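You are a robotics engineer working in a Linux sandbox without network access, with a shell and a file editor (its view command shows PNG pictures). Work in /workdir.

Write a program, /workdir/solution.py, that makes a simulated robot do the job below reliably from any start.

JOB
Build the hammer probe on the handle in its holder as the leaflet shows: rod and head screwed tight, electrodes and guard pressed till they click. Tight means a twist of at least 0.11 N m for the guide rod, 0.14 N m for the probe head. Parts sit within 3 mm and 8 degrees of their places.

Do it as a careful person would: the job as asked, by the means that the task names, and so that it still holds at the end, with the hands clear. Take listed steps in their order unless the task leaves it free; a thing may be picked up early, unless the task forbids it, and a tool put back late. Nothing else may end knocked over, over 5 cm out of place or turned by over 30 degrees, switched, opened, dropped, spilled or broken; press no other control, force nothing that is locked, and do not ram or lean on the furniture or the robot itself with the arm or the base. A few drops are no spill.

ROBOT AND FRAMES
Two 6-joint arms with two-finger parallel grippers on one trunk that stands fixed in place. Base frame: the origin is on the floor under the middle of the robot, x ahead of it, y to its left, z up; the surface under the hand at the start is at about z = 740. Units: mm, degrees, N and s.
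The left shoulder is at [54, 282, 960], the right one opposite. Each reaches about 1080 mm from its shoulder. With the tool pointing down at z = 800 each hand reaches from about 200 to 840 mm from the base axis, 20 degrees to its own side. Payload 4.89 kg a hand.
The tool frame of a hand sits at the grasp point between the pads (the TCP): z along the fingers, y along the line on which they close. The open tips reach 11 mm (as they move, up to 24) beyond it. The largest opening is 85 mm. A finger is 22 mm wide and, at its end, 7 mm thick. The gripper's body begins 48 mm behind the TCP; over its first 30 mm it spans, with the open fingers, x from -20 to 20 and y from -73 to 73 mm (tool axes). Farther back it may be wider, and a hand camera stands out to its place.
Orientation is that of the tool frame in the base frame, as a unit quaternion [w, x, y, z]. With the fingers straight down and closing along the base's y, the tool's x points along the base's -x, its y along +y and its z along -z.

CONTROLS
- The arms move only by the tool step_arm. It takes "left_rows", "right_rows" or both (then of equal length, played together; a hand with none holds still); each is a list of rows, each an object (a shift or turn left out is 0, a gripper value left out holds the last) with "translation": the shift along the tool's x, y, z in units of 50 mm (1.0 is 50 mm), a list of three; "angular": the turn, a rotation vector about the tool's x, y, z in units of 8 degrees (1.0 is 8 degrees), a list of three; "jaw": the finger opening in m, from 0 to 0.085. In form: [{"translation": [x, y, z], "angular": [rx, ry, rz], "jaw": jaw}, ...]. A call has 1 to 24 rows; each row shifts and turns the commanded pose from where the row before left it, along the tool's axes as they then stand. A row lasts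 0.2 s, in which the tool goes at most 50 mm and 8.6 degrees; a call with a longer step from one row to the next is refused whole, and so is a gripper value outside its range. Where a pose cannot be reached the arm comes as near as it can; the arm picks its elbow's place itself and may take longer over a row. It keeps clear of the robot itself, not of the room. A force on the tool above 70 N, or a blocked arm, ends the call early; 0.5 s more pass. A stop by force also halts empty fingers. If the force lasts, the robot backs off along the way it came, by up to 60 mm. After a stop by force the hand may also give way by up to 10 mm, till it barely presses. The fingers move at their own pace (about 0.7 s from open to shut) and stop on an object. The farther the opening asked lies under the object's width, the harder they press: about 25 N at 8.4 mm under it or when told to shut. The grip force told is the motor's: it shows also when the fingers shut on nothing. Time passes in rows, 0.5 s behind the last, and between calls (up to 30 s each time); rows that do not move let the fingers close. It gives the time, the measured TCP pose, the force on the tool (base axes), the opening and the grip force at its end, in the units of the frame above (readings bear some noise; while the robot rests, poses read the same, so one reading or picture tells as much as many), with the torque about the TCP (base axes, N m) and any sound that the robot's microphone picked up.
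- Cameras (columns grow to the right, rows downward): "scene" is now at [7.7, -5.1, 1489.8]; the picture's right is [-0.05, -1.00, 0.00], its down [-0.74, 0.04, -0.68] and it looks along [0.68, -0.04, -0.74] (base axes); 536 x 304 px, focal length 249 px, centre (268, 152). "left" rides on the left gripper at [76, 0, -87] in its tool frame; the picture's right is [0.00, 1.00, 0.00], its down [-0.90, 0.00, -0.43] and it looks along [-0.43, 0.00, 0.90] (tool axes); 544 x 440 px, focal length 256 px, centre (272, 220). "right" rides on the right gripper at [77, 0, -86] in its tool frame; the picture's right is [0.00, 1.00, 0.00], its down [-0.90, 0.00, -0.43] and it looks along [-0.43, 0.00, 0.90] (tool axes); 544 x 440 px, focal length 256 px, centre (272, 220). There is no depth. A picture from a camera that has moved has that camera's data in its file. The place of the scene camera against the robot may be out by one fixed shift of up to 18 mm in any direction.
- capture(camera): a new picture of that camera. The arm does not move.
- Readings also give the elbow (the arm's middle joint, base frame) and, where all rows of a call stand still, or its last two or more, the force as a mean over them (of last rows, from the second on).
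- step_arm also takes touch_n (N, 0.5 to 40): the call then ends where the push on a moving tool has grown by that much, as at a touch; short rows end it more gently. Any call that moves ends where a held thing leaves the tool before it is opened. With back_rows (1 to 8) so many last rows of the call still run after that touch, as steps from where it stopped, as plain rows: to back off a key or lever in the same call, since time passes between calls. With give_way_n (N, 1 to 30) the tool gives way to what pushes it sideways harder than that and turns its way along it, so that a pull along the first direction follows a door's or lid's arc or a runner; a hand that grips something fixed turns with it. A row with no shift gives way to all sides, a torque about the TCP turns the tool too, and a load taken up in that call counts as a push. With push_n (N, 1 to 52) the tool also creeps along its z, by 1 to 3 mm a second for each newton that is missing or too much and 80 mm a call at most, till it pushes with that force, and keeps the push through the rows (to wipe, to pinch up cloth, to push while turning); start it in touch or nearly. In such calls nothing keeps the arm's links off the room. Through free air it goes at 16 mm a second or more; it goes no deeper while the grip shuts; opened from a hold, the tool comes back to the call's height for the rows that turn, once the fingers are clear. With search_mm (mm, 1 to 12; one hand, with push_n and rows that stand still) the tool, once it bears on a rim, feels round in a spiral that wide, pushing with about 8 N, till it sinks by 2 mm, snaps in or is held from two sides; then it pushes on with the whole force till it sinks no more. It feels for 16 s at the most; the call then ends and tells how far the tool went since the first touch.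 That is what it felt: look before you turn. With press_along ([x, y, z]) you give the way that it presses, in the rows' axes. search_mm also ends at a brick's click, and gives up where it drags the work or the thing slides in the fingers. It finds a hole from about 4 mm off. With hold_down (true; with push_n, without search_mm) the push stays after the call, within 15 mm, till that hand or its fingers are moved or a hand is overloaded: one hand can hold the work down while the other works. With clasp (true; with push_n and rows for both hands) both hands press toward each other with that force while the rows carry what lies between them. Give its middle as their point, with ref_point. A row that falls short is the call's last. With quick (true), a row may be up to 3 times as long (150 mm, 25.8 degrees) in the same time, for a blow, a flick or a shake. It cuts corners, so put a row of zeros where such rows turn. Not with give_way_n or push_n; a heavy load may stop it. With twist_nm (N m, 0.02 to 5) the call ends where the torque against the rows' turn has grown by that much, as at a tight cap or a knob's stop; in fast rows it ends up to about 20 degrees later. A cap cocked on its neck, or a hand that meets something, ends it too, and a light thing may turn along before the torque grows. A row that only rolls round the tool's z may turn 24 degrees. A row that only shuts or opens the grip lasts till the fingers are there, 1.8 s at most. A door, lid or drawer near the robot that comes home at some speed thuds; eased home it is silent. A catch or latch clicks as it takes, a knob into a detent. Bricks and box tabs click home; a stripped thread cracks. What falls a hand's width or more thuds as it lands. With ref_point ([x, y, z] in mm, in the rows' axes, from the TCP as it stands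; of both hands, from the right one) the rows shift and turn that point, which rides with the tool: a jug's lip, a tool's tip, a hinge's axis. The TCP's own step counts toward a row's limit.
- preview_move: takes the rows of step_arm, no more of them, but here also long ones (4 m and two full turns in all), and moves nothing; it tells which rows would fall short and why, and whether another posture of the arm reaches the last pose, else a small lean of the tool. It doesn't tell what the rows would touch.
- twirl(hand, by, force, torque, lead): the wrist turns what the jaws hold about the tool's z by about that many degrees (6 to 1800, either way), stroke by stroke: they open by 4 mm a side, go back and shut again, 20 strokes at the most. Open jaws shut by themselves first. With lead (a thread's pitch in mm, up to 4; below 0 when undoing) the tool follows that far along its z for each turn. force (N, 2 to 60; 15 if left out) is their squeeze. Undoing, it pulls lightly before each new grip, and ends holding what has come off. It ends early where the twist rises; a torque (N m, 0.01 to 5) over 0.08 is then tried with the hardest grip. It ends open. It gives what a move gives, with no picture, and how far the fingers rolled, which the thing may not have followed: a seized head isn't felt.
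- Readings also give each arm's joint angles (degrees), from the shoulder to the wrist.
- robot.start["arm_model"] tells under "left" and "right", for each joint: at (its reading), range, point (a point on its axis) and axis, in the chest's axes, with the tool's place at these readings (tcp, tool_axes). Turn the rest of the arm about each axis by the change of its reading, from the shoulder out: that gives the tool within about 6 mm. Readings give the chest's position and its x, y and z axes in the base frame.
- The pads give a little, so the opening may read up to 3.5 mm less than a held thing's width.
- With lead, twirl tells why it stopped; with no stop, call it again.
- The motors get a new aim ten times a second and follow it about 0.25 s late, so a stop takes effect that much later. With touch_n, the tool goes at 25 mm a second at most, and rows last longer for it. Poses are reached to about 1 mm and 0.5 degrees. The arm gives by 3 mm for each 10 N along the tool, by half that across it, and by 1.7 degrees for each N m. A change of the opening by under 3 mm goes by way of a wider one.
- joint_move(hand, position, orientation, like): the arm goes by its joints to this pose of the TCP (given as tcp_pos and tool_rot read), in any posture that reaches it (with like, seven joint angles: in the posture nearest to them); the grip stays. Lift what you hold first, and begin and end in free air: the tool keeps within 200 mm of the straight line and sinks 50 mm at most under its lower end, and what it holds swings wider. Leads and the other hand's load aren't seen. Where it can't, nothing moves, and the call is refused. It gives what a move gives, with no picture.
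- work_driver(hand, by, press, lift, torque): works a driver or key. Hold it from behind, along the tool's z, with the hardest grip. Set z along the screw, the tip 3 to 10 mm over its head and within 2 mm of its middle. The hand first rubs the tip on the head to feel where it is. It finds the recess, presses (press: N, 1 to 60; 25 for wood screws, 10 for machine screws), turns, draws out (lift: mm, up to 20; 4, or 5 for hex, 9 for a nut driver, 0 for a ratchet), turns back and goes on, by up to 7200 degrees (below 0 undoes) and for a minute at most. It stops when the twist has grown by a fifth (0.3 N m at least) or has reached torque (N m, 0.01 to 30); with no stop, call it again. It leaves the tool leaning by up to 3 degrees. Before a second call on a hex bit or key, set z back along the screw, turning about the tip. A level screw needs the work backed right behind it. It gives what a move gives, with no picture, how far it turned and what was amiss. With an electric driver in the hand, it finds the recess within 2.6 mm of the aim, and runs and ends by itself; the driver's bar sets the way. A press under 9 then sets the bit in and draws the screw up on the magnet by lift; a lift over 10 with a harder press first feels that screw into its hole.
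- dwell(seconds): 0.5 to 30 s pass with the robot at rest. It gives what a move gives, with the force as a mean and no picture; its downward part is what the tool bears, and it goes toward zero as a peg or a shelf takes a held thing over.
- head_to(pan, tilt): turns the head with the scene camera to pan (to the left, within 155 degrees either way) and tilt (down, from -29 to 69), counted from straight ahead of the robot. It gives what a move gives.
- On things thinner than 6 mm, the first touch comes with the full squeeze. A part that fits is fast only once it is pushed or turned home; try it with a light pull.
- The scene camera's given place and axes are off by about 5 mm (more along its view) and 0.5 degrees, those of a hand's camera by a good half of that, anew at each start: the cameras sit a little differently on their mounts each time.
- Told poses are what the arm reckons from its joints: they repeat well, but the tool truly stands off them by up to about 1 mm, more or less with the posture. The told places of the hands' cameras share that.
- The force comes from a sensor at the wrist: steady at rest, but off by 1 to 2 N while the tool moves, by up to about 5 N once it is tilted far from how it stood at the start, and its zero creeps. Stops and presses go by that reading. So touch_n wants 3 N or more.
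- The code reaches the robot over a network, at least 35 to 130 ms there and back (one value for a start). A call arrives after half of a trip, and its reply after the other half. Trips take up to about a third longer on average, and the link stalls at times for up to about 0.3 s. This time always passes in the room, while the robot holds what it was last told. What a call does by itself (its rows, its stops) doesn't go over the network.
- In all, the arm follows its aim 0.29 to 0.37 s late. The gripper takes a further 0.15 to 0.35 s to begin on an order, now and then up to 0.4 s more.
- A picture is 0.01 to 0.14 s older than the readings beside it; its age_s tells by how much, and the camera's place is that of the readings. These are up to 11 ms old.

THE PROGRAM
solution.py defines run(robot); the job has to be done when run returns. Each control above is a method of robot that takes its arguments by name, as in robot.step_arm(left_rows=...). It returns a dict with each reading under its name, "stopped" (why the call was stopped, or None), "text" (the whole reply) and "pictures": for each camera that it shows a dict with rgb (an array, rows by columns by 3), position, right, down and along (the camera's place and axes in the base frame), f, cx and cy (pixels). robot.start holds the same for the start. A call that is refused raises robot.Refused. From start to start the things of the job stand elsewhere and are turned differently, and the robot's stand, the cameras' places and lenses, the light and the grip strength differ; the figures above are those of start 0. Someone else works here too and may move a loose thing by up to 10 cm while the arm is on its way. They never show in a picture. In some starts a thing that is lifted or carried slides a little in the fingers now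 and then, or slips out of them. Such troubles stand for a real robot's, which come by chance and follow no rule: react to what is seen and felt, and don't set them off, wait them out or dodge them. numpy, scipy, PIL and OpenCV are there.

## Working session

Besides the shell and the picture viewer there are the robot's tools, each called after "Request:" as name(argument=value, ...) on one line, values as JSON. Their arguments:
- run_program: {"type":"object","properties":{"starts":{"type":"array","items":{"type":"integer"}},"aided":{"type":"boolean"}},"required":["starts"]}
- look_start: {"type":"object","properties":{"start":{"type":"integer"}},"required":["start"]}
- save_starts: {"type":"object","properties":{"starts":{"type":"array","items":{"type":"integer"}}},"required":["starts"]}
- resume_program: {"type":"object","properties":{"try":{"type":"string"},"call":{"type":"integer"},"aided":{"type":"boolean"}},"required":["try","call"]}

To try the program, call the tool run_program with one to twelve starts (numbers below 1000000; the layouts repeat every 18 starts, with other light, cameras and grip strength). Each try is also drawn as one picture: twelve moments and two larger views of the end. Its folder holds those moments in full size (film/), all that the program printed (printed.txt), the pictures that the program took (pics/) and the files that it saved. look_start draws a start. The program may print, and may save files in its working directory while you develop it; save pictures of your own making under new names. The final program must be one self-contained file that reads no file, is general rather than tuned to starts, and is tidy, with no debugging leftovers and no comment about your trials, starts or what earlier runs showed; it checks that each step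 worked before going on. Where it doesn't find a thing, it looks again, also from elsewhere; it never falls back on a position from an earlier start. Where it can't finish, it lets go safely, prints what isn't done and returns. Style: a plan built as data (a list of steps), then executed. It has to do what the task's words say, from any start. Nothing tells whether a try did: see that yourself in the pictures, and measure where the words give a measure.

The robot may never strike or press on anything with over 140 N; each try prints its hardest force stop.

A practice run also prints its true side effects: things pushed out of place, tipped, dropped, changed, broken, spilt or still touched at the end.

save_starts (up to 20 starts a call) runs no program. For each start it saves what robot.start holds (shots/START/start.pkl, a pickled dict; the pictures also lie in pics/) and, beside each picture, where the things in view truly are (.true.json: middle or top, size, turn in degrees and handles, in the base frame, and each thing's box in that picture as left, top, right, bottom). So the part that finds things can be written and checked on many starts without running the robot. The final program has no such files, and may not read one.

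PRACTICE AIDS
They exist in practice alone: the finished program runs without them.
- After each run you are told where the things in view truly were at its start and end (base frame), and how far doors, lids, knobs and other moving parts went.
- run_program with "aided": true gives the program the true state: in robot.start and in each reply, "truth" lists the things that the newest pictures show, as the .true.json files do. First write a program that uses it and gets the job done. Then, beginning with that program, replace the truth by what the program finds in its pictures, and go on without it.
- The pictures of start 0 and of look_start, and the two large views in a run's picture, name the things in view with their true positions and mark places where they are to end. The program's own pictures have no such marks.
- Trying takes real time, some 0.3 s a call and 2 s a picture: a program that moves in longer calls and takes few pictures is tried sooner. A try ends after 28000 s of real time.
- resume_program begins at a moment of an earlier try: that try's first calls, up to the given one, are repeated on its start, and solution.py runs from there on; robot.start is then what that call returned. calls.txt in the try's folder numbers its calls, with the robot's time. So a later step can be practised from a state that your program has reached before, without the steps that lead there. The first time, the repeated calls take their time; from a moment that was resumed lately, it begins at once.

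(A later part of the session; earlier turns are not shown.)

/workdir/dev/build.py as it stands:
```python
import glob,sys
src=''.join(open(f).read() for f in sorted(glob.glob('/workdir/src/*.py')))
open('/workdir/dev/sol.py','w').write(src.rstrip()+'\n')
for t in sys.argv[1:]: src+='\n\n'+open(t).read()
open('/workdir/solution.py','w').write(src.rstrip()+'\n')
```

View /tmp/ends.png

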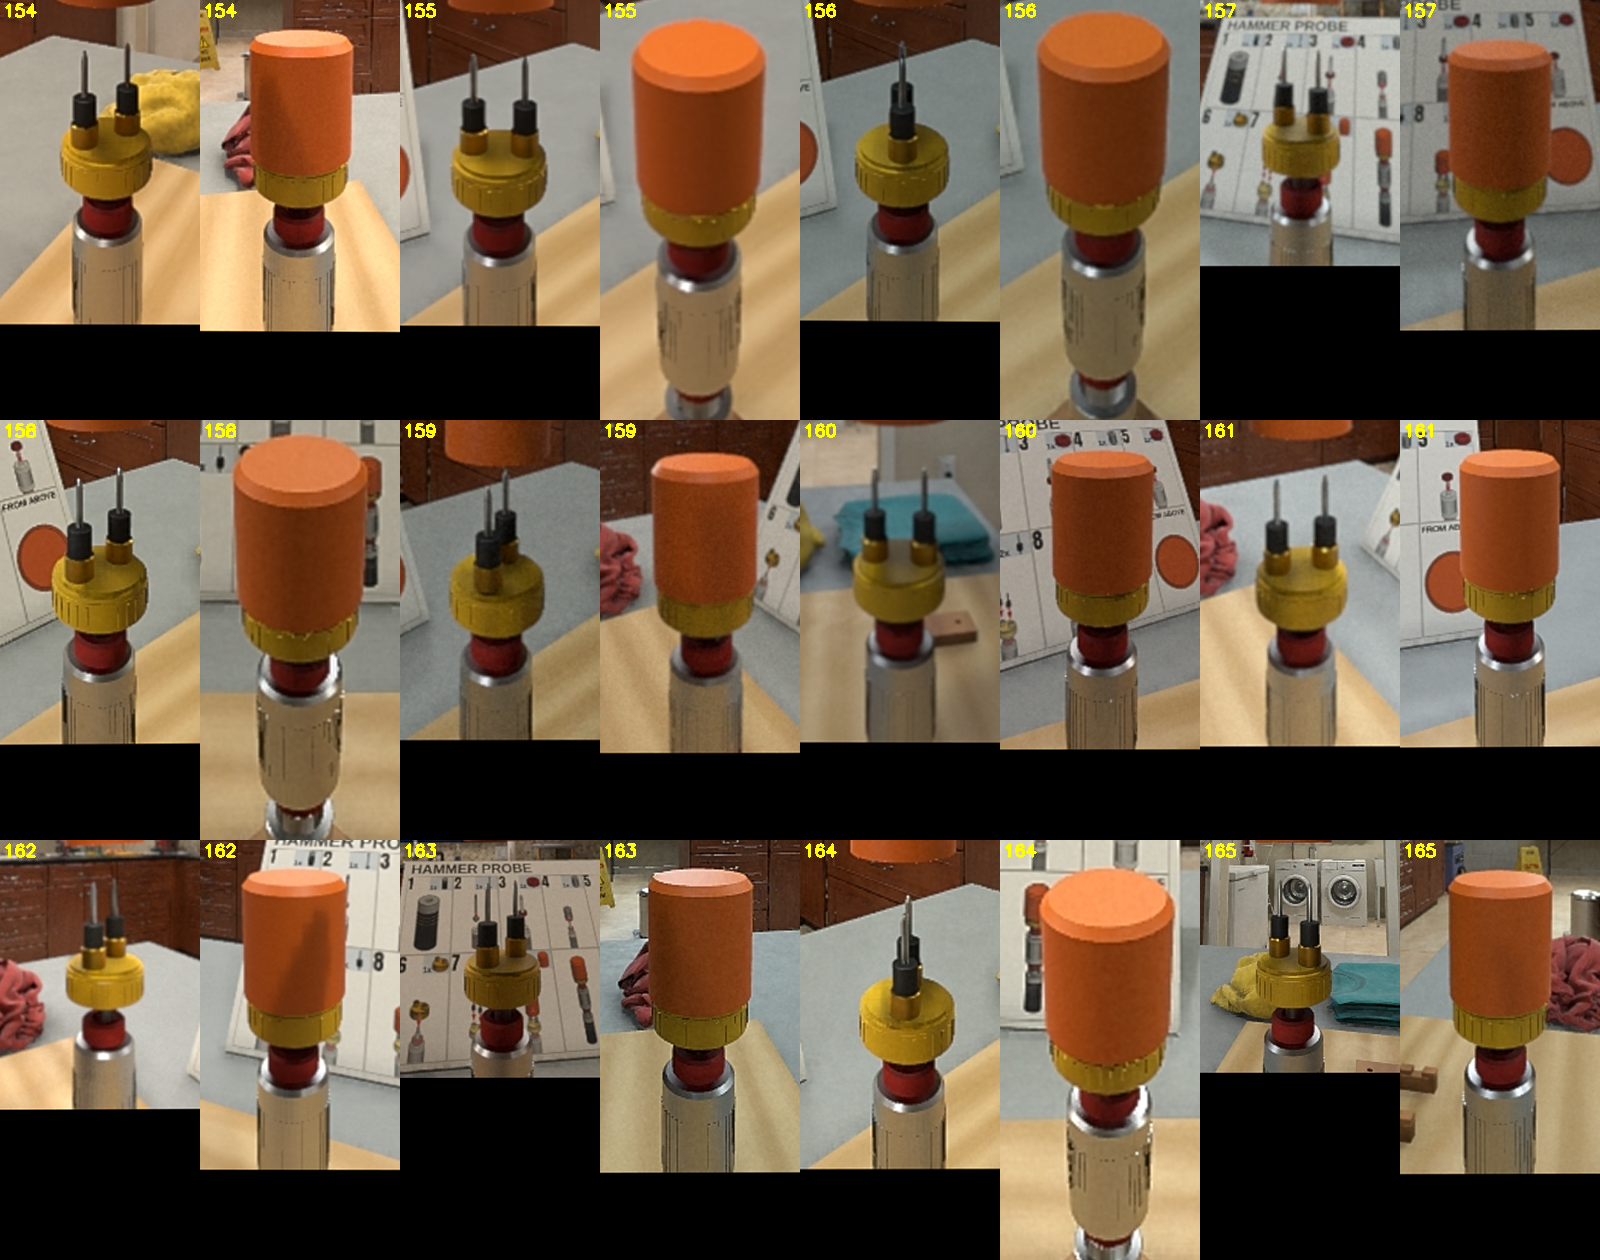

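View /tmp/m159.png

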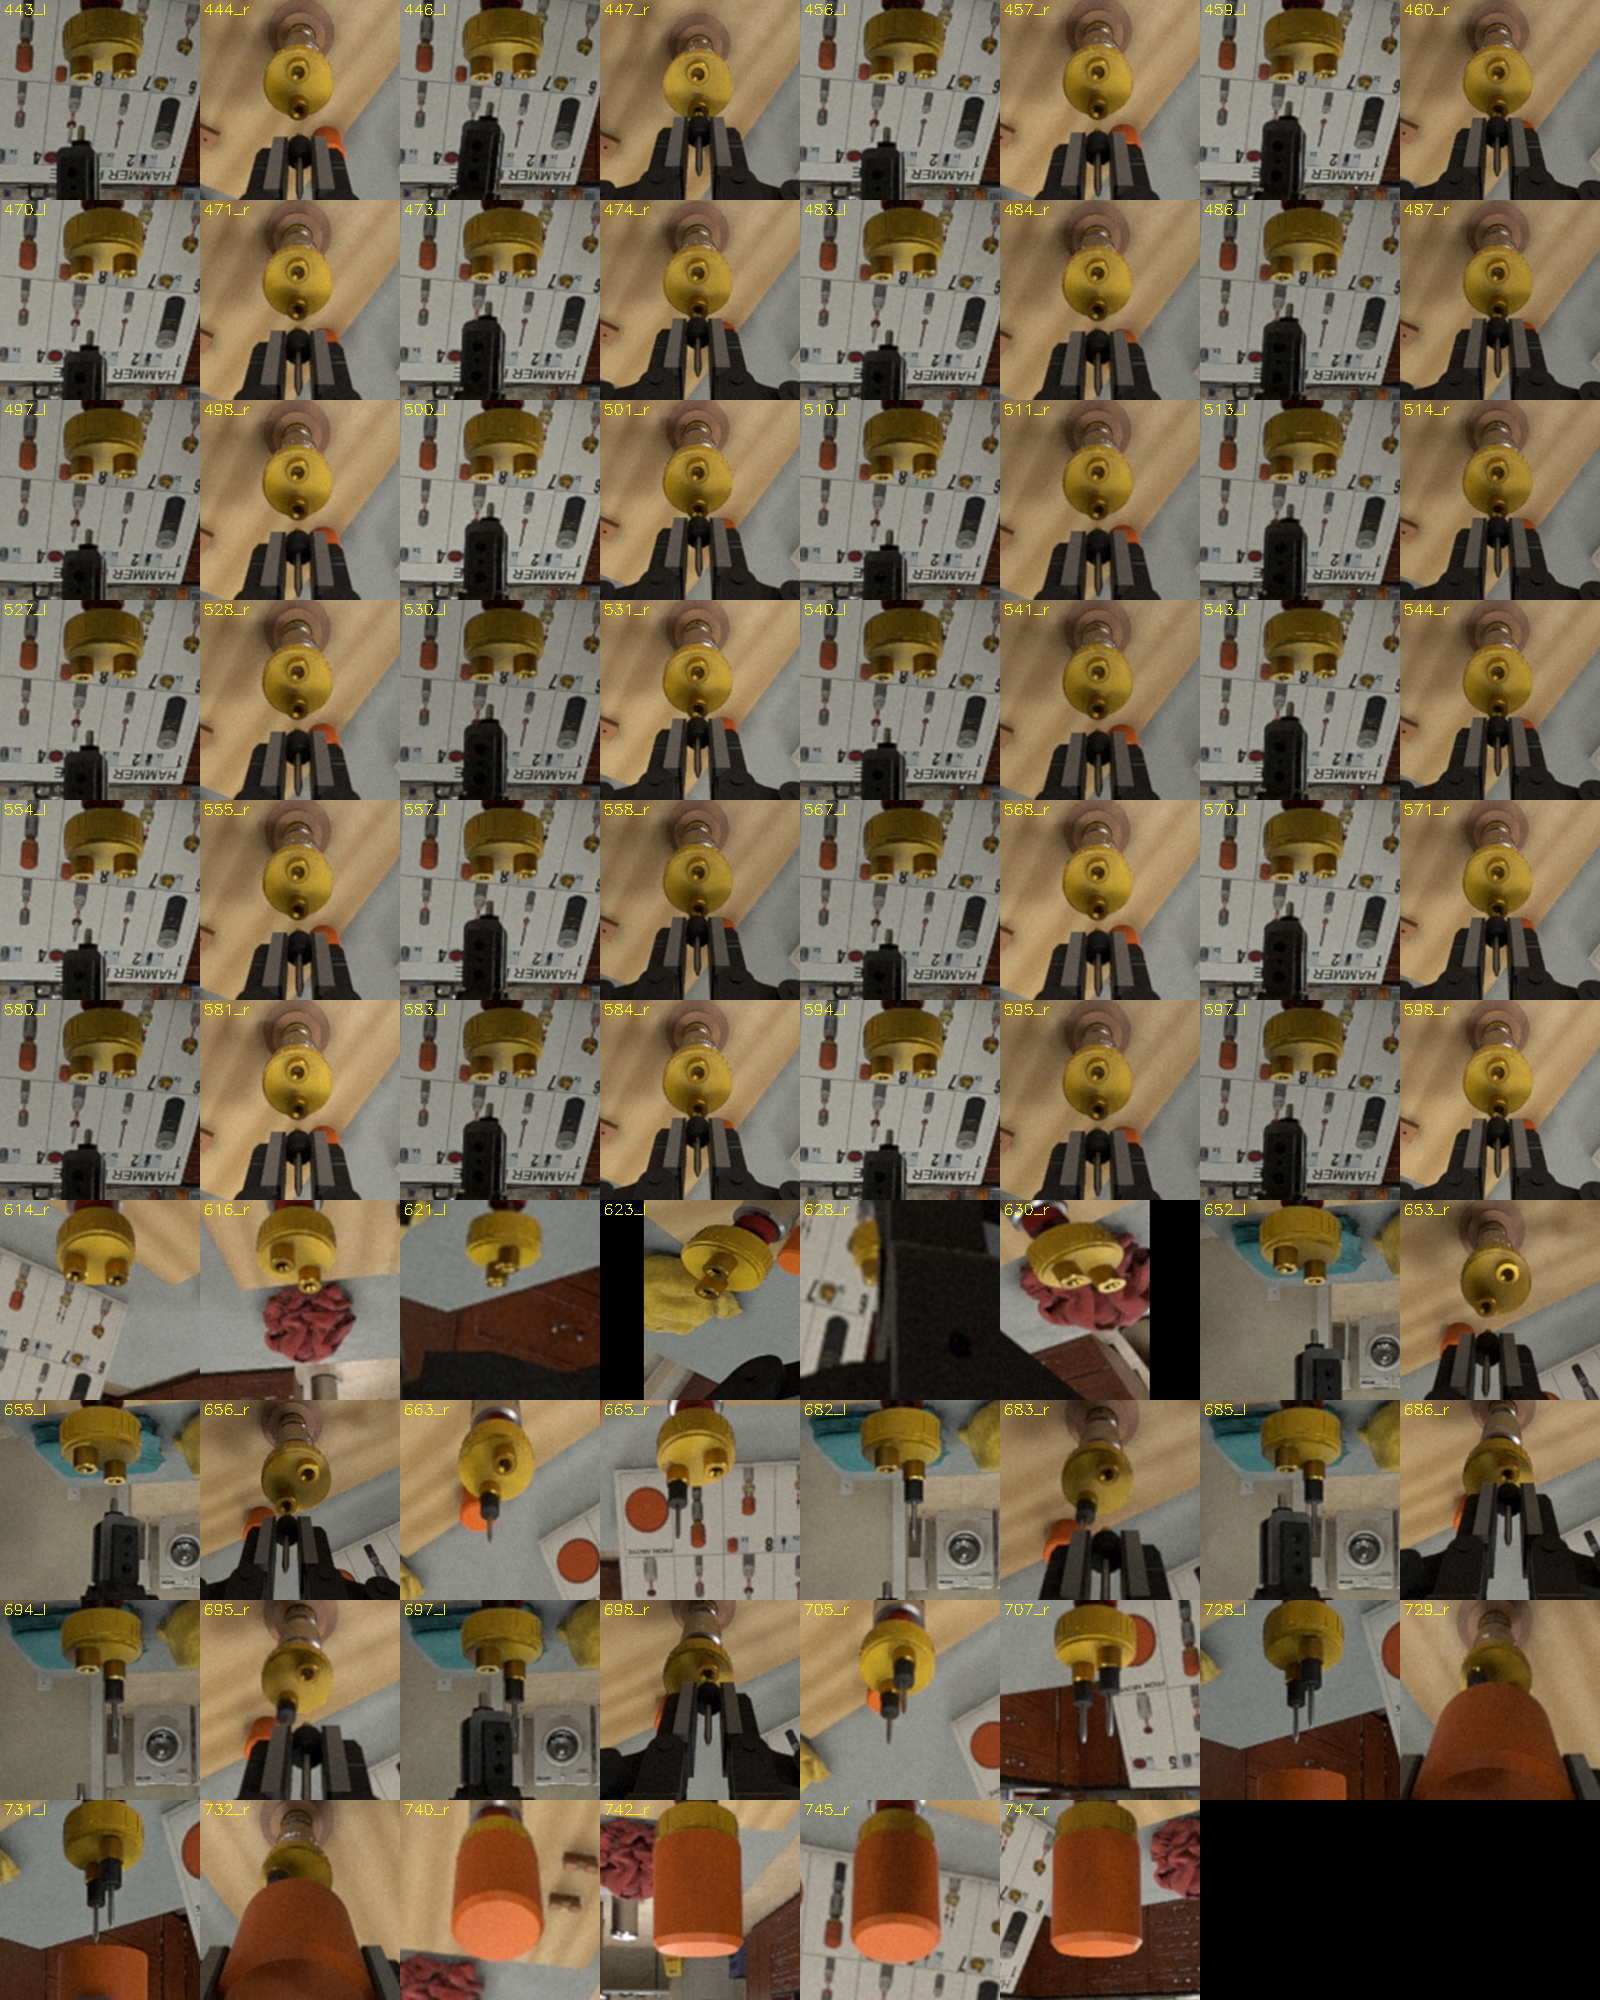

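View /tmp/m160.png

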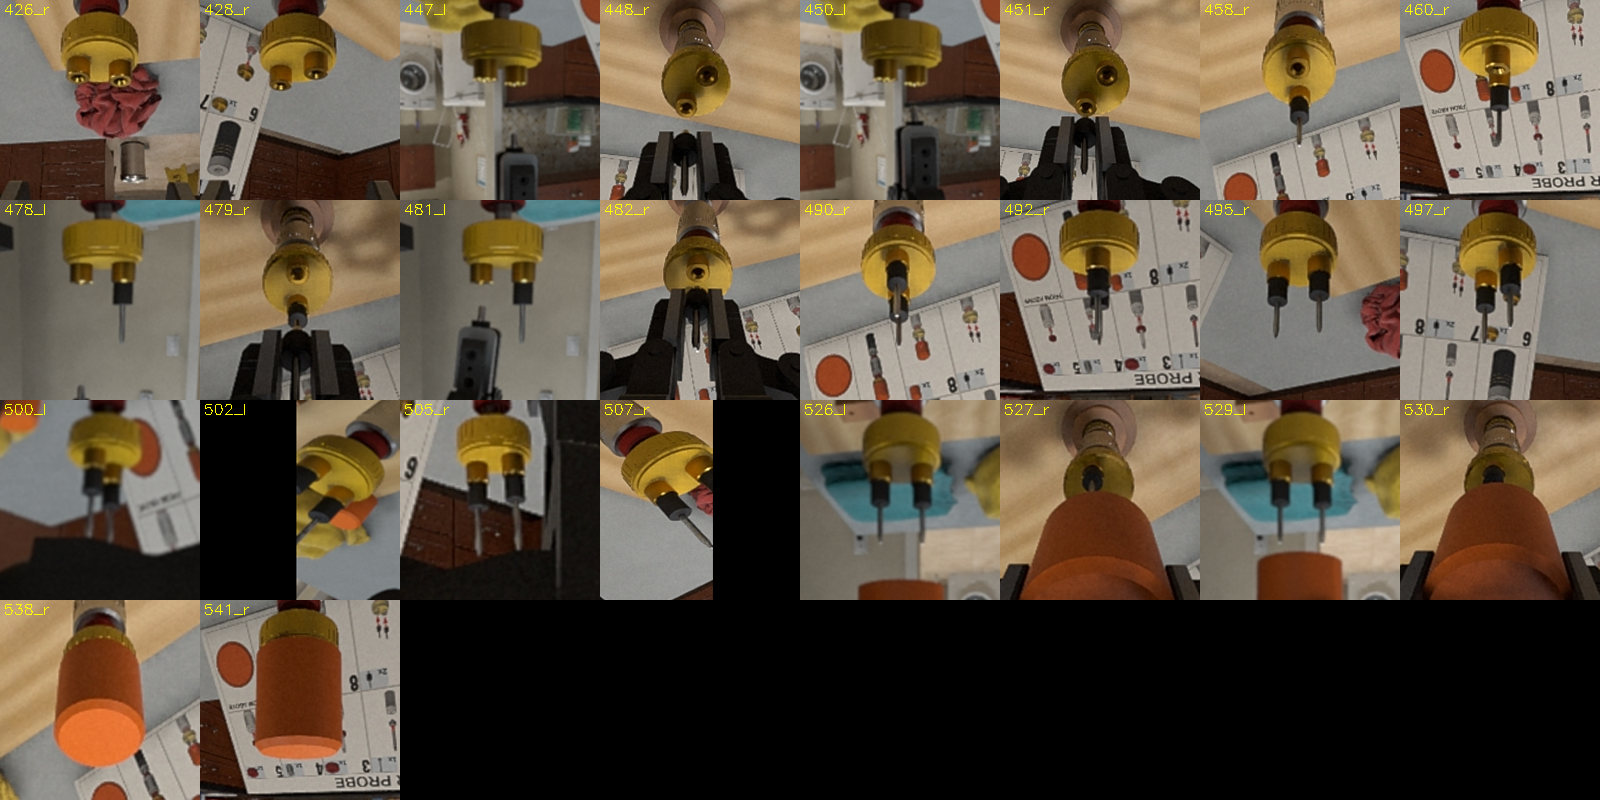

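```bash
cd /workdir && cp solution.py dev/final_v8.py && python dev/build.py dev/log.py && tail -3 solution.py
```

```text
        open('trace.txt','w').write('\n'.join(TR)+'\n')
        pickle.dump(dict(rec=REC,vis=VIS,states=G.get('states'),start={k:v for k,v in robot.start.items() if k!='pictures'}),open('rec.pkl','wb'))
        _print('sim %.0f real %.0f cpu %.0f calls %d'%(G.get('t',0),time.time()-t0,time.process_time(),G.get('n',0)))
```

Request:
run_program(starts=[159,156], aided=true)

```text
start 159: the program ran to its end; ended at 1147 s after 660 calls; force stops 0; side effects: none; picture: runs/037_start159/film.png
truly, at the start (base frame, mm): rubber buffer middle [862.0, -45.0, 755.0], turned -50.0 degrees; rubber buffer middle [573.0, 42.0, 755.0], turned 58.0 degrees; slide weight middle [686.0, 76.0, 780.0], turned -94.0 degrees; guide rod middle [639.0, 143.0, 771.0], turned 0.0 degrees; probe head middle [916.0, 98.0, 760.0], turned 50.0 degrees; electrode middle [687.0, -197.0, 771.0], turned -116.0 degrees; electrode middle [551.0, -17.0, 762.0], turned 105.0 degrees; electrode guard middle [879.0, -144.0, 777.0], turned 126.0 degrees; folded teal t-shirt middle [673.0, -458.0, 771.0], turned -89.0 degrees; folded teal t-shirt middle [666.0, -453.0, 750.0], turned -91.0 degrees; yellow t-shirt middle [893.0, -445.0, 769.0], its own corners (two of the hem, then the upper outer ends) [[942.0, -465.0, 742.0], [876.0, -460.0, 741.0], [808.0, -466.0, 741.0], [959.0, -407.0, 741.0]], the middle of its top edge [839.0, -430.0, 762.0], 20% lying open
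truly, at the end (base frame, mm): rubber buffer middle [760.0, -21.0, 920.0], turned 58.0 degrees; slide weight middle [760.0, -21.0, 883.0], turned -94.0 degrees; probe head middle [760.0, -21.0, 954.0], turned 120.0 degrees; electrode middle [753.0, -10.0, 982.0], turned -28.0 degrees; electrode middle [766.0, -31.0, 982.0], turned 90.0 degrees; electrode guard middle [760.0, -21.0, 983.0], turned 142.0 degrees; folded teal t-shirt middle [673.0, -458.0, 771.0], turned -89.0 degrees; folded teal t-shirt middle [666.0, -453.0, 750.0], turned -91.0 degrees; red long-sleeved top middle [800.0, 398.0, 768.0], its own corners (two of the hem, then the upper outer ends) [[813.0, 314.0, 744.0], [769.0, 323.0, 741.0], [727.0, 402.0, 755.0], [798.0, 458.0, 755.0]], the middle of its top edge [719.0, 419.0, 753.0], 15% lying open
[451] Setback (press the first electrode into the head): the electrode does not go on
[525] Setback (press the first electrode into the head): the electrode does not go on
sim 1147 real 2267 cpu 94 calls 660

start 156: the program ran to its end; ended at 836 s after 463 calls; force stops 0; side effects: none; picture: runs/037_start156/film.png
truly, at the start (base frame, mm): rubber buffer middle [519.0, 185.0, 755.0], turned 141.0 degrees; rubber buffer middle [790.0, 91.0, 755.0], turned 146.0 degrees; slide weight middle [599.0, 6.0, 780.0], turned 151.0 degrees; guide rod middle [589.0, 243.0, 771.0], turned 0.0 degrees; probe head middle [857.0, -164.0, 762.0], turned -97.0 degrees; electrode middle [562.0, 52.0, 771.0], turned 100.0 degrees; electrode middle [696.0, 149.0, 771.0], turned -162.0 degrees; electrode guard middle [815.0, 15.0, 777.0], turned 71.0 degrees; probe handle middle [710.0, 80.0, 788.0], turned -90.0 degrees; folded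 teal t-shirt middle [623.0, -358.0, 771.0], turned -89.0 degrees; folded teal t-shirt middle [617.0, -353.0, 750.0], turned -91.0 degrees; hammer probe parts board middle [680.0, 80.0, 761.0], turned -90.0 degrees; red long-sleeved top middle [750.0, 498.0, 768.0], its own corners (two of the hem, then the upper outer ends) [[763.0, 414.0, 744.0], [719.0, 423.0, 741.0], [677.0, 502.0, 755.0], [748.0, 558.0, 755.0]], the middle of its top edge [669.0, 519.0, 753.0], 15% lying open
truly, at the end (base frame, mm): rubber buffer middle [709.0, 80.0, 920.0], turned 136.0 degrees; rubber buffer middle [709.0, 79.0, 846.0], turned 140.0 degrees; slide weight middle [709.0, 80.0, 883.0], turned 162.0 degrees; guide rod middle [710.0, 79.0, 884.0], turned 88.0 degrees; probe head middle [710.0, 79.0, 954.0], turned 131.0 degrees; electrode guard middle [710.0, 79.0, 983.0], turned 81.0 degrees; folded teal t-shirt middle [623.0, -358.0, 771.0], turned -89.0 degrees; folded teal t-shirt middle [617.0, -353.0, 750.0], turned -91.0 degrees; red long-sleeved top middle [750.0, 498.0, 768.0], its own corners (two of the hem, then the upper outer ends) [[763.0, 414.0, 744.0], [719.0, 423.0, 741.0], [677.0, 502.0, 755.0], [748.0, 558.0, 755.0]], the middle of its top edge [669.0, 519.0, 753.0], 15% lying open
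sim 836 real 1763 cpu 80 calls 463
```

```bash
cd /workdir && python dev/build.py && cmp solution.py dev/final_v8.py && awk '$1>=372 && $1<=405' runs/037_start159/trace.txt | cut -c1-190
```

```text
372 683    r 10 {'touch_n': 7}  p [688.7, -198.5, 787.0] F [0.2, -0.3, 0.3] Tz 0.0 oF [-0.2, 0.1, -0.3] 0.0 gap 30.4 0.1 
373 683 refine confirm electrode [373] score 0.27 moved [-0.2, -0.4, -0.2] 0.5 err[0.7, -1.8, 1.7] tilt 1/0 yaw 0/-116.0
373 683 refine confirm electrode [365, 367, 370, 373] score 0.34 moved [-0.1, -0.0, 0.2] 0.1 err[0.8, -1.4, 2.1] tilt 1/0 yaw 0/-116.0
374 685    r 1  jaw 2.0 p [687.7, -198.4, 787.2] F [0.3, 0.1, 0.2] Tz 0.0 oF [-0.1, -0.3, -0.1] 0.0 gap 12.0 25.6 
375 686    r 4   p [688.3, -198.4, 801.6] F [0.6, 0.2, -0.2] Tz -0.01 oF [0.0, -0.4, -0.2] 0.0 gap 12.0 24.9 
376 688    r 5   p [687.9, -198.3, 866.9] F [-0.6, -0.3, -0.4] Tz 0.0 oF [0.2, -0.1, 0.1] 0.01 gap 12.0 25.9 
377 691    r 11   p [768.6, -34.9, 1035.3] F [-0.4, -0.4, 0.4] Tz -0.01 oF [-0.1, -0.3, -0.2] 0.0 gap 12.0 25.0 
377 691 watch 
378 695    l 14   p [653.7, -24.4, 1080.3] F [-2.2, -1.8, 2.4] Tz 0.13 oF [-0.7, -0.6, -0.6] 0.0 gap 54.0 0.0 
379 696    l 4   p [668.2, -70.1, 1064.1] F [-2.4, -2.0, 2.4] Tz 0.17 oF [-0.1, -0.6, 0.5] -0.01 gap 54.0 0.0 
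380 698    r 2   p [768.7, -34.0, 1034.0] F [0.3, -0.6, 0.2] Tz 0.0 oF [-2.5, -2.2, 2.5] 0.18 gap 12.0 25.4 
382 698 refine sight_load electrode [381, 382] score 0.27 moved [0.9, -0.6, -1.5] 1.7 err[1.2, -1.0, 0.6] tilt 1/2 yaw 16/-100.0
382 698 refine sight_load electrode [381, 382] score 0.19 moved [0.3, 0.1, -0.1] 1.1 err[1.0, -0.7, 1.9] tilt 8/2 yaw 16/-100.0
382 698 refine sight_load electrode [381, 382] score 0.26 moved [0.6, -0.3, -1.0] 0.3 err[0.7, -0.2, 1.1] tilt 6/2 yaw 16/-100.0
382 698 refine sight_load electrode [381, 382] score 0.11 moved [-0.7, 1.3, 0.2] 0.5 err[-0.4, 1.0, -3.7] tilt 1/2 yaw 16/-100.0
382 698 refine sight_load electrode [381, 382] score 0.13 moved [0.2, -0.1, -0.1] 0.5 err[0.5, -0.4, -10.0] tilt 1/2 yaw 16/-100.0
382 698 refine sight_probe probe [381, 382] score 0.28 moved [-2.1, 1.7, -0.4] 0.9 err[-2.2, 1.9, 0.1] tilt 1/0 yaw -60/-90.0
383 699    r 3   p [767.7, -34.1, 1020.1] F [0.3, -0.9, 0.1] Tz 0.01 oF [-2.4, -2.2, 2.5] 0.18 gap 12.0 24.8 
385 699 refine sight_load electrode [384, 385] score 0.30 moved [0.4, -0.3, -0.6] 0.5 err[1.2, -1.9, 0.1] tilt 1/4 yaw 15/-101.0
385 699 refine sight_load electrode [384, 385] score 0.26 moved [0.5, -0.5, -0.5] 0.8 err[1.6, -2.5, 0.2] tilt 7/4 yaw 15/-101.0
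385 699 refine sight_load electrode [384, 385] score 0.27 moved [0.1, 0.2, 0.0] 0.5 err[0.7, -1.0, 0.7] tilt 4/4 yaw 15/-101.0
385 699 refine sight_load electrode [384, 385] score 0.13 moved [0.2, -0.2, -0.5] 0.0 err[0.8, -1.5, -5.8] tilt 1/4 yaw 15/-101.0
385 699 refine sight_load electrode [384, 385] score 0.14 moved [0.2, -0.3, -0.1] 0.5 err[0.6, -1.3, -11.4] tilt 2/4 yaw 15/-101.0
385 699 refine sight_probe probe [384, 385] score 0.33 moved [-0.1, 0.4, -0.3] 0.9 err[-1.8, 1.4, -0.2] tilt 1/0 yaw -60/-90.0
386 701    l 3   p [644.0, -78.6, 1079.2] F [-2.2, -2.0, 1.9] Tz 0.16 oF [-0.3, -0.5, -0.3] -0.01 gap 54.0 0.0 
387 705    l 16   p [478.7, 379.2, 1029.7] F [0.1, -0.1, 0.0] Tz -0.01 oF [0.3, -1.4, 0.1] 0.0 gap 54.0 0.1 
388 707    r 5   p [766.3, -31.3, 1012.4] F [0.1, -0.3, 0.2] Tz 0.01 oF [0.3, 0.0, -0.1] -0.01 gap 12.0 25.0 
389 709    r 9 {'touch_n': 4}  p [766.3, -31.0, 1006.1] F [0.1, -0.5, 1.7] Tz 0.0 oF [-0.1, -0.2, 0.1] -0.01 gap 12.0 25.1 stopped in row 6 (right hand): the force on the tool changed
390 711    r 6   p [766.2, -31.0, 1035.7] F [-0.4, -0.5, -0.1] Tz -0.01 oF [-0.1, -0.2, 0.0] -0.01 gap 12.0 24.9 
390 711 watch 
391 714    l 15   p [683.7, -31.0, 1035.8] F [-2.9, -3.6, 0.6] Tz 0.56 oF [-0.3, -0.7, 0.4] -0.01 gap 54.0 0.1 
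392 716    r 2   p [766.1, -31.1, 1036.6] F [-0.1, -1.0, 0.0] Tz -0.01 oF [-2.6, -3.8, 0.7] 0.57 gap 12.0 25.7 
394 716 refine sight_load electrode [393, 394] score 0.29 moved [-0.3, 0.5, 0.9] 0.3 err[1.4, -1.6, 0.6] tilt 1/4 yaw 15/-101.0
394 716 refine sight_load electrode [393, 394] score 0.29 moved [0.1, -0.1, -0.2] 0.6 err[2.1, -2.7, -0.6] tilt 6/4 yaw 15/-101.0
394 716 refine sight_load electrode [393, 394] score 0.27 moved [-0.2, 0.3, -0.1] 0.5 err[1.3, -1.4, -0.5] tilt 5/4 yaw 15/-101.0
394 716 refine sight_load electrode [393, 394] score 0.18 moved [0.2, -0.4, 0.9] 1.4 err[1.8, -2.3, -5.4] tilt 1/4 yaw 15/-101.0
394 716 refine sight_load electrode [393, 394] score 0.25 moved [-0.0, -0.2, -0.2] 0.2 err[1.4, -1.9, -12.5] tilt 1/4 yaw 15/-101.0
394 716 refine sight_probe probe [393, 394] score 0.34 moved [-0.8, -0.3, -0.1] 0.3 err[-2.8, 0.7, -0.2] tilt 1/0 yaw -60/-90.0
395 718    r 4   p [766.3, -30.7, 1019.6] F [0.1, -0.6, 0.0] Tz 0.0 oF [-2.6, -4.2, 0.6] 0.64 gap 12.0 25.1 
397 718 refine sight_load electrode [396, 397] score 0.28 moved [0.0, -0.1, -0.8] 1.0 err[1.5, -1.1, -0.3] tilt 2/4 yaw 15/-101.0
397 718 refine sight_load electrode [396, 397] score 0.25 moved [0.1, -0.3, -1.1] 1.4 err[1.8, -1.8, -0.6] tilt 5/4 yaw 15/-101.0
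397 718 refine sight_load electrode [396, 397] score 0.23 moved [-0.1, 0.0, -0.7] 0.0 err[1.1, -0.5, -0.2] tilt 5/4 yaw 15/-101.0
397 718 refine sight_load electrode [396, 397] score 0.17 moved [-0.2, 0.3, 0.9] 0.1 err[1.1, -0.5, -4.5] tilt 1/4 yaw 15/-101.0
397 718 refine sight_load electrode [396, 397] score 0.15 moved [0.1, -0.2, -0.3] 0.2 err[1.1, -0.7, -11.8] tilt 1/4 yaw 15/-101.0
397 718 refine sight_probe probe [396, 397] score 0.35 moved [-0.1, -0.1, -0.1] 0.1 err[-3.0, 0.5, -0.3] tilt 1/0 yaw -60/-90.0
398 720    l 4   p [697.2, 11.7, 1038.3] F [-2.7, -4.2, 0.4] Tz 0.62 oF [0.0, -0.9, 0.0] -0.01 gap 54.0 0.1 
399 723    l 14   p [479.4, 379.5, 1029.3] F [0.0, -0.6, 0.2] Tz 0.0 oF [-0.2, -0.7, 0.3] -0.01 gap 54.0 0.0 
400 725    r 5   p [766.6, -30.8, 1011.6] F [-0.7, -0.8, 0.4] Tz 0.01 oF [-0.2, -0.6, -0.3] -0.01 gap 12.0 25.6 
401 727    r 9 {'touch_n': 4}  p [766.7, -31.1, 1006.2] F [0.5, -0.7, 1.3] Tz 0.0 oF [0.1, -0.3, -0.4] -0.01 gap 12.0 25.5 stopped in row 6 (right hand): the force on the tool changed
402 729    r 5   p [766.9, -31.2, 1036.0] F [0.1, -0.9, -0.3] Tz -0.01 oF [-0.1, -0.3, -0.1] -0.01 gap 12.0 25.2 
402 729 watch 
403 732    l 15   p [683.9, -29.7, 1036.4] F [-2.5, -4.0, 0.5] Tz 0.58 oF [0.1, -0.8, 0.2] 0.0 gap 54.0 0.0 
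404 734    r 2   p [766.4, -30.1, 1035.7] F [0.0, -0.9, -0.8] Tz 0.0 oF [-2.5, -4.1, 0.3] 0.61 gap 12.0 25.4 
```

```bash
cd /workdir && grep -h "sight_probe" runs/037_start159/trace.txt | cut -c1-150 | awk 'NR%3==1'; grep -h "twist ->" runs/037_start1*/trace.txt | awk '{print $1,$5}' | tr '\n' ';' | cut -c1-1500
```

```text
71 133 refine sight_probe handle [70, 71] score 0.29 moved [0.2, -0.9, -0.1] 0.3 err[0.7, -0.9, 0.3] tilt 0/0 yaw -0/-90.0
174 324 refine sight_probe probe [173, 174] score 0.46 moved [-0.7, 2.4, -0.7] 0.3 err[-0.4, 1.3, -0.1] tilt 0/0 yaw -0/-90.0
207 378 refine sight_probe probe [206, 207] score 0.34 moved [0.2, 0.4, -0.1] 0.2 err[0.2, -0.4, 0.4] tilt 0/0 yaw -0/-90.0
241 439 refine sight_probe probe [240, 241] score 0.35 moved [0.3, 0.2, -0.3] 0.1 err[0.5, -1.3, 0.5] tilt 0/0 yaw -0/-90.0
299 551 refine sight_probe probe [298, 299] score 0.31 moved [-1.1, -0.2, -0.7] 0.5 err[0.7, -1.0, 0.1] tilt 0/0 yaw -0/-90.0
382 698 refine sight_probe probe [381, 382] score 0.28 moved [-2.1, 1.7, -0.4] 0.9 err[-2.2, 1.9, 0.1] tilt 1/0 yaw -60/-90.0
397 718 refine sight_probe probe [396, 397] score 0.35 moved [-0.1, -0.1, -0.1] 0.1 err[-3.0, 0.5, -0.3] tilt 1/0 yaw -60/-90.0
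418 752 refine sight_probe probe [417, 418] score 0.35 moved [0.9, -0.0, 0.2] 0.7 err[-1.8, 0.6, -0.0] tilt 1/0 yaw -59/-90.0
434 773 refine sight_probe probe [433, 434] score 0.36 moved [0.2, 0.1, -0.0] 0.0 err[-1.2, 0.6, -0.3] tilt 0/0 yaw -60/-90.0
458 811 refine sight_probe probe [457, 458] score 0.34 moved [0.1, 0.0, -0.3] 0.1 err[-3.3, 0.4, -0.4] tilt 1/0 yaw -60/-90.0
473 831 refine sight_probe probe [472, 473] score 0.33 moved [-0.1, -0.0, -0.0] 0.1 err[-3.9, 0.3, -0.3] tilt 1/0 yaw -59/-90.0
494 865 refine sight_probe probe [493, 494] score 0.34 moved [0.3, 0.3, -0.3] 0.1 err[-3.7, 0.6, -0.5] tilt 1/0 yaw -59/-90.0
509 885 refine sight_probe probe [508, 509] score 0.36 moved [0.3, -0.0, -0.1] 0.2 err[-1.6, 0.6, -0.0] tilt 0/0 yaw -60/-90.0
538 936 refine sight_probe probe [536, 538] score 0.46 moved [2.3, -1.6, 1.0] 0.7 err[0.2, -1.2, 0.6] tilt 0/0 yaw -60/-90.0
585 1022 refine sight_probe probe [583, 585] score 0.41 moved [1.3, -0.3, 1.9] 0.2 err[0.8, -1.7, 0.4] tilt 0/0 yaw -60/-90.0
615 1070 refine sight_probe probe [614, 615] score 0.29 moved [-0.1, -0.9, -0.1] 0.5 err[0.2, 1.1, 1.0] tilt 1/0 yaw -58/-90.0
646 1120 refine sight_probe probe [645, 646] score 0.33 moved [-0.4, 1.9, -1.4] 0.3 err[0.3, 0.5, 0.0] tilt 0/0 yaw -59/-90.0
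119 0.04;120 0.05;121 0.05;122 0.02;125 0.13;127 0.25;129 0.22;131 0.19;133 0.26;135 0.23;137 0.33;139 0.3;141 0.31;323 -0.01;324 -0.02;325 -0.03;326 -0.02;329 0.14;331 0.17;333 0.17;335 0.18;337 0.18;339 0.2;341 0.19;343 0.22;345 0.22;347 0.2;349 0.27;351 0.43;115 -0.06;116 -0.04;117 -0.07;118 -0.06;121 0.1;123 0.13;125 0.17;127 0.17;129 0.18;131 0.14;133 0.23;135 0.08;137 0.09;139 0.11;141 0.18;143 0.25;145 0.29;329 -0.0;330 0.01;331 0.01;332 -0.0;335 0.17;337 0.18;339 0.17;341 0.18;343 0.19;345 0.19;347 0.26;349 0.25;351 0.34;353 0.31;
```

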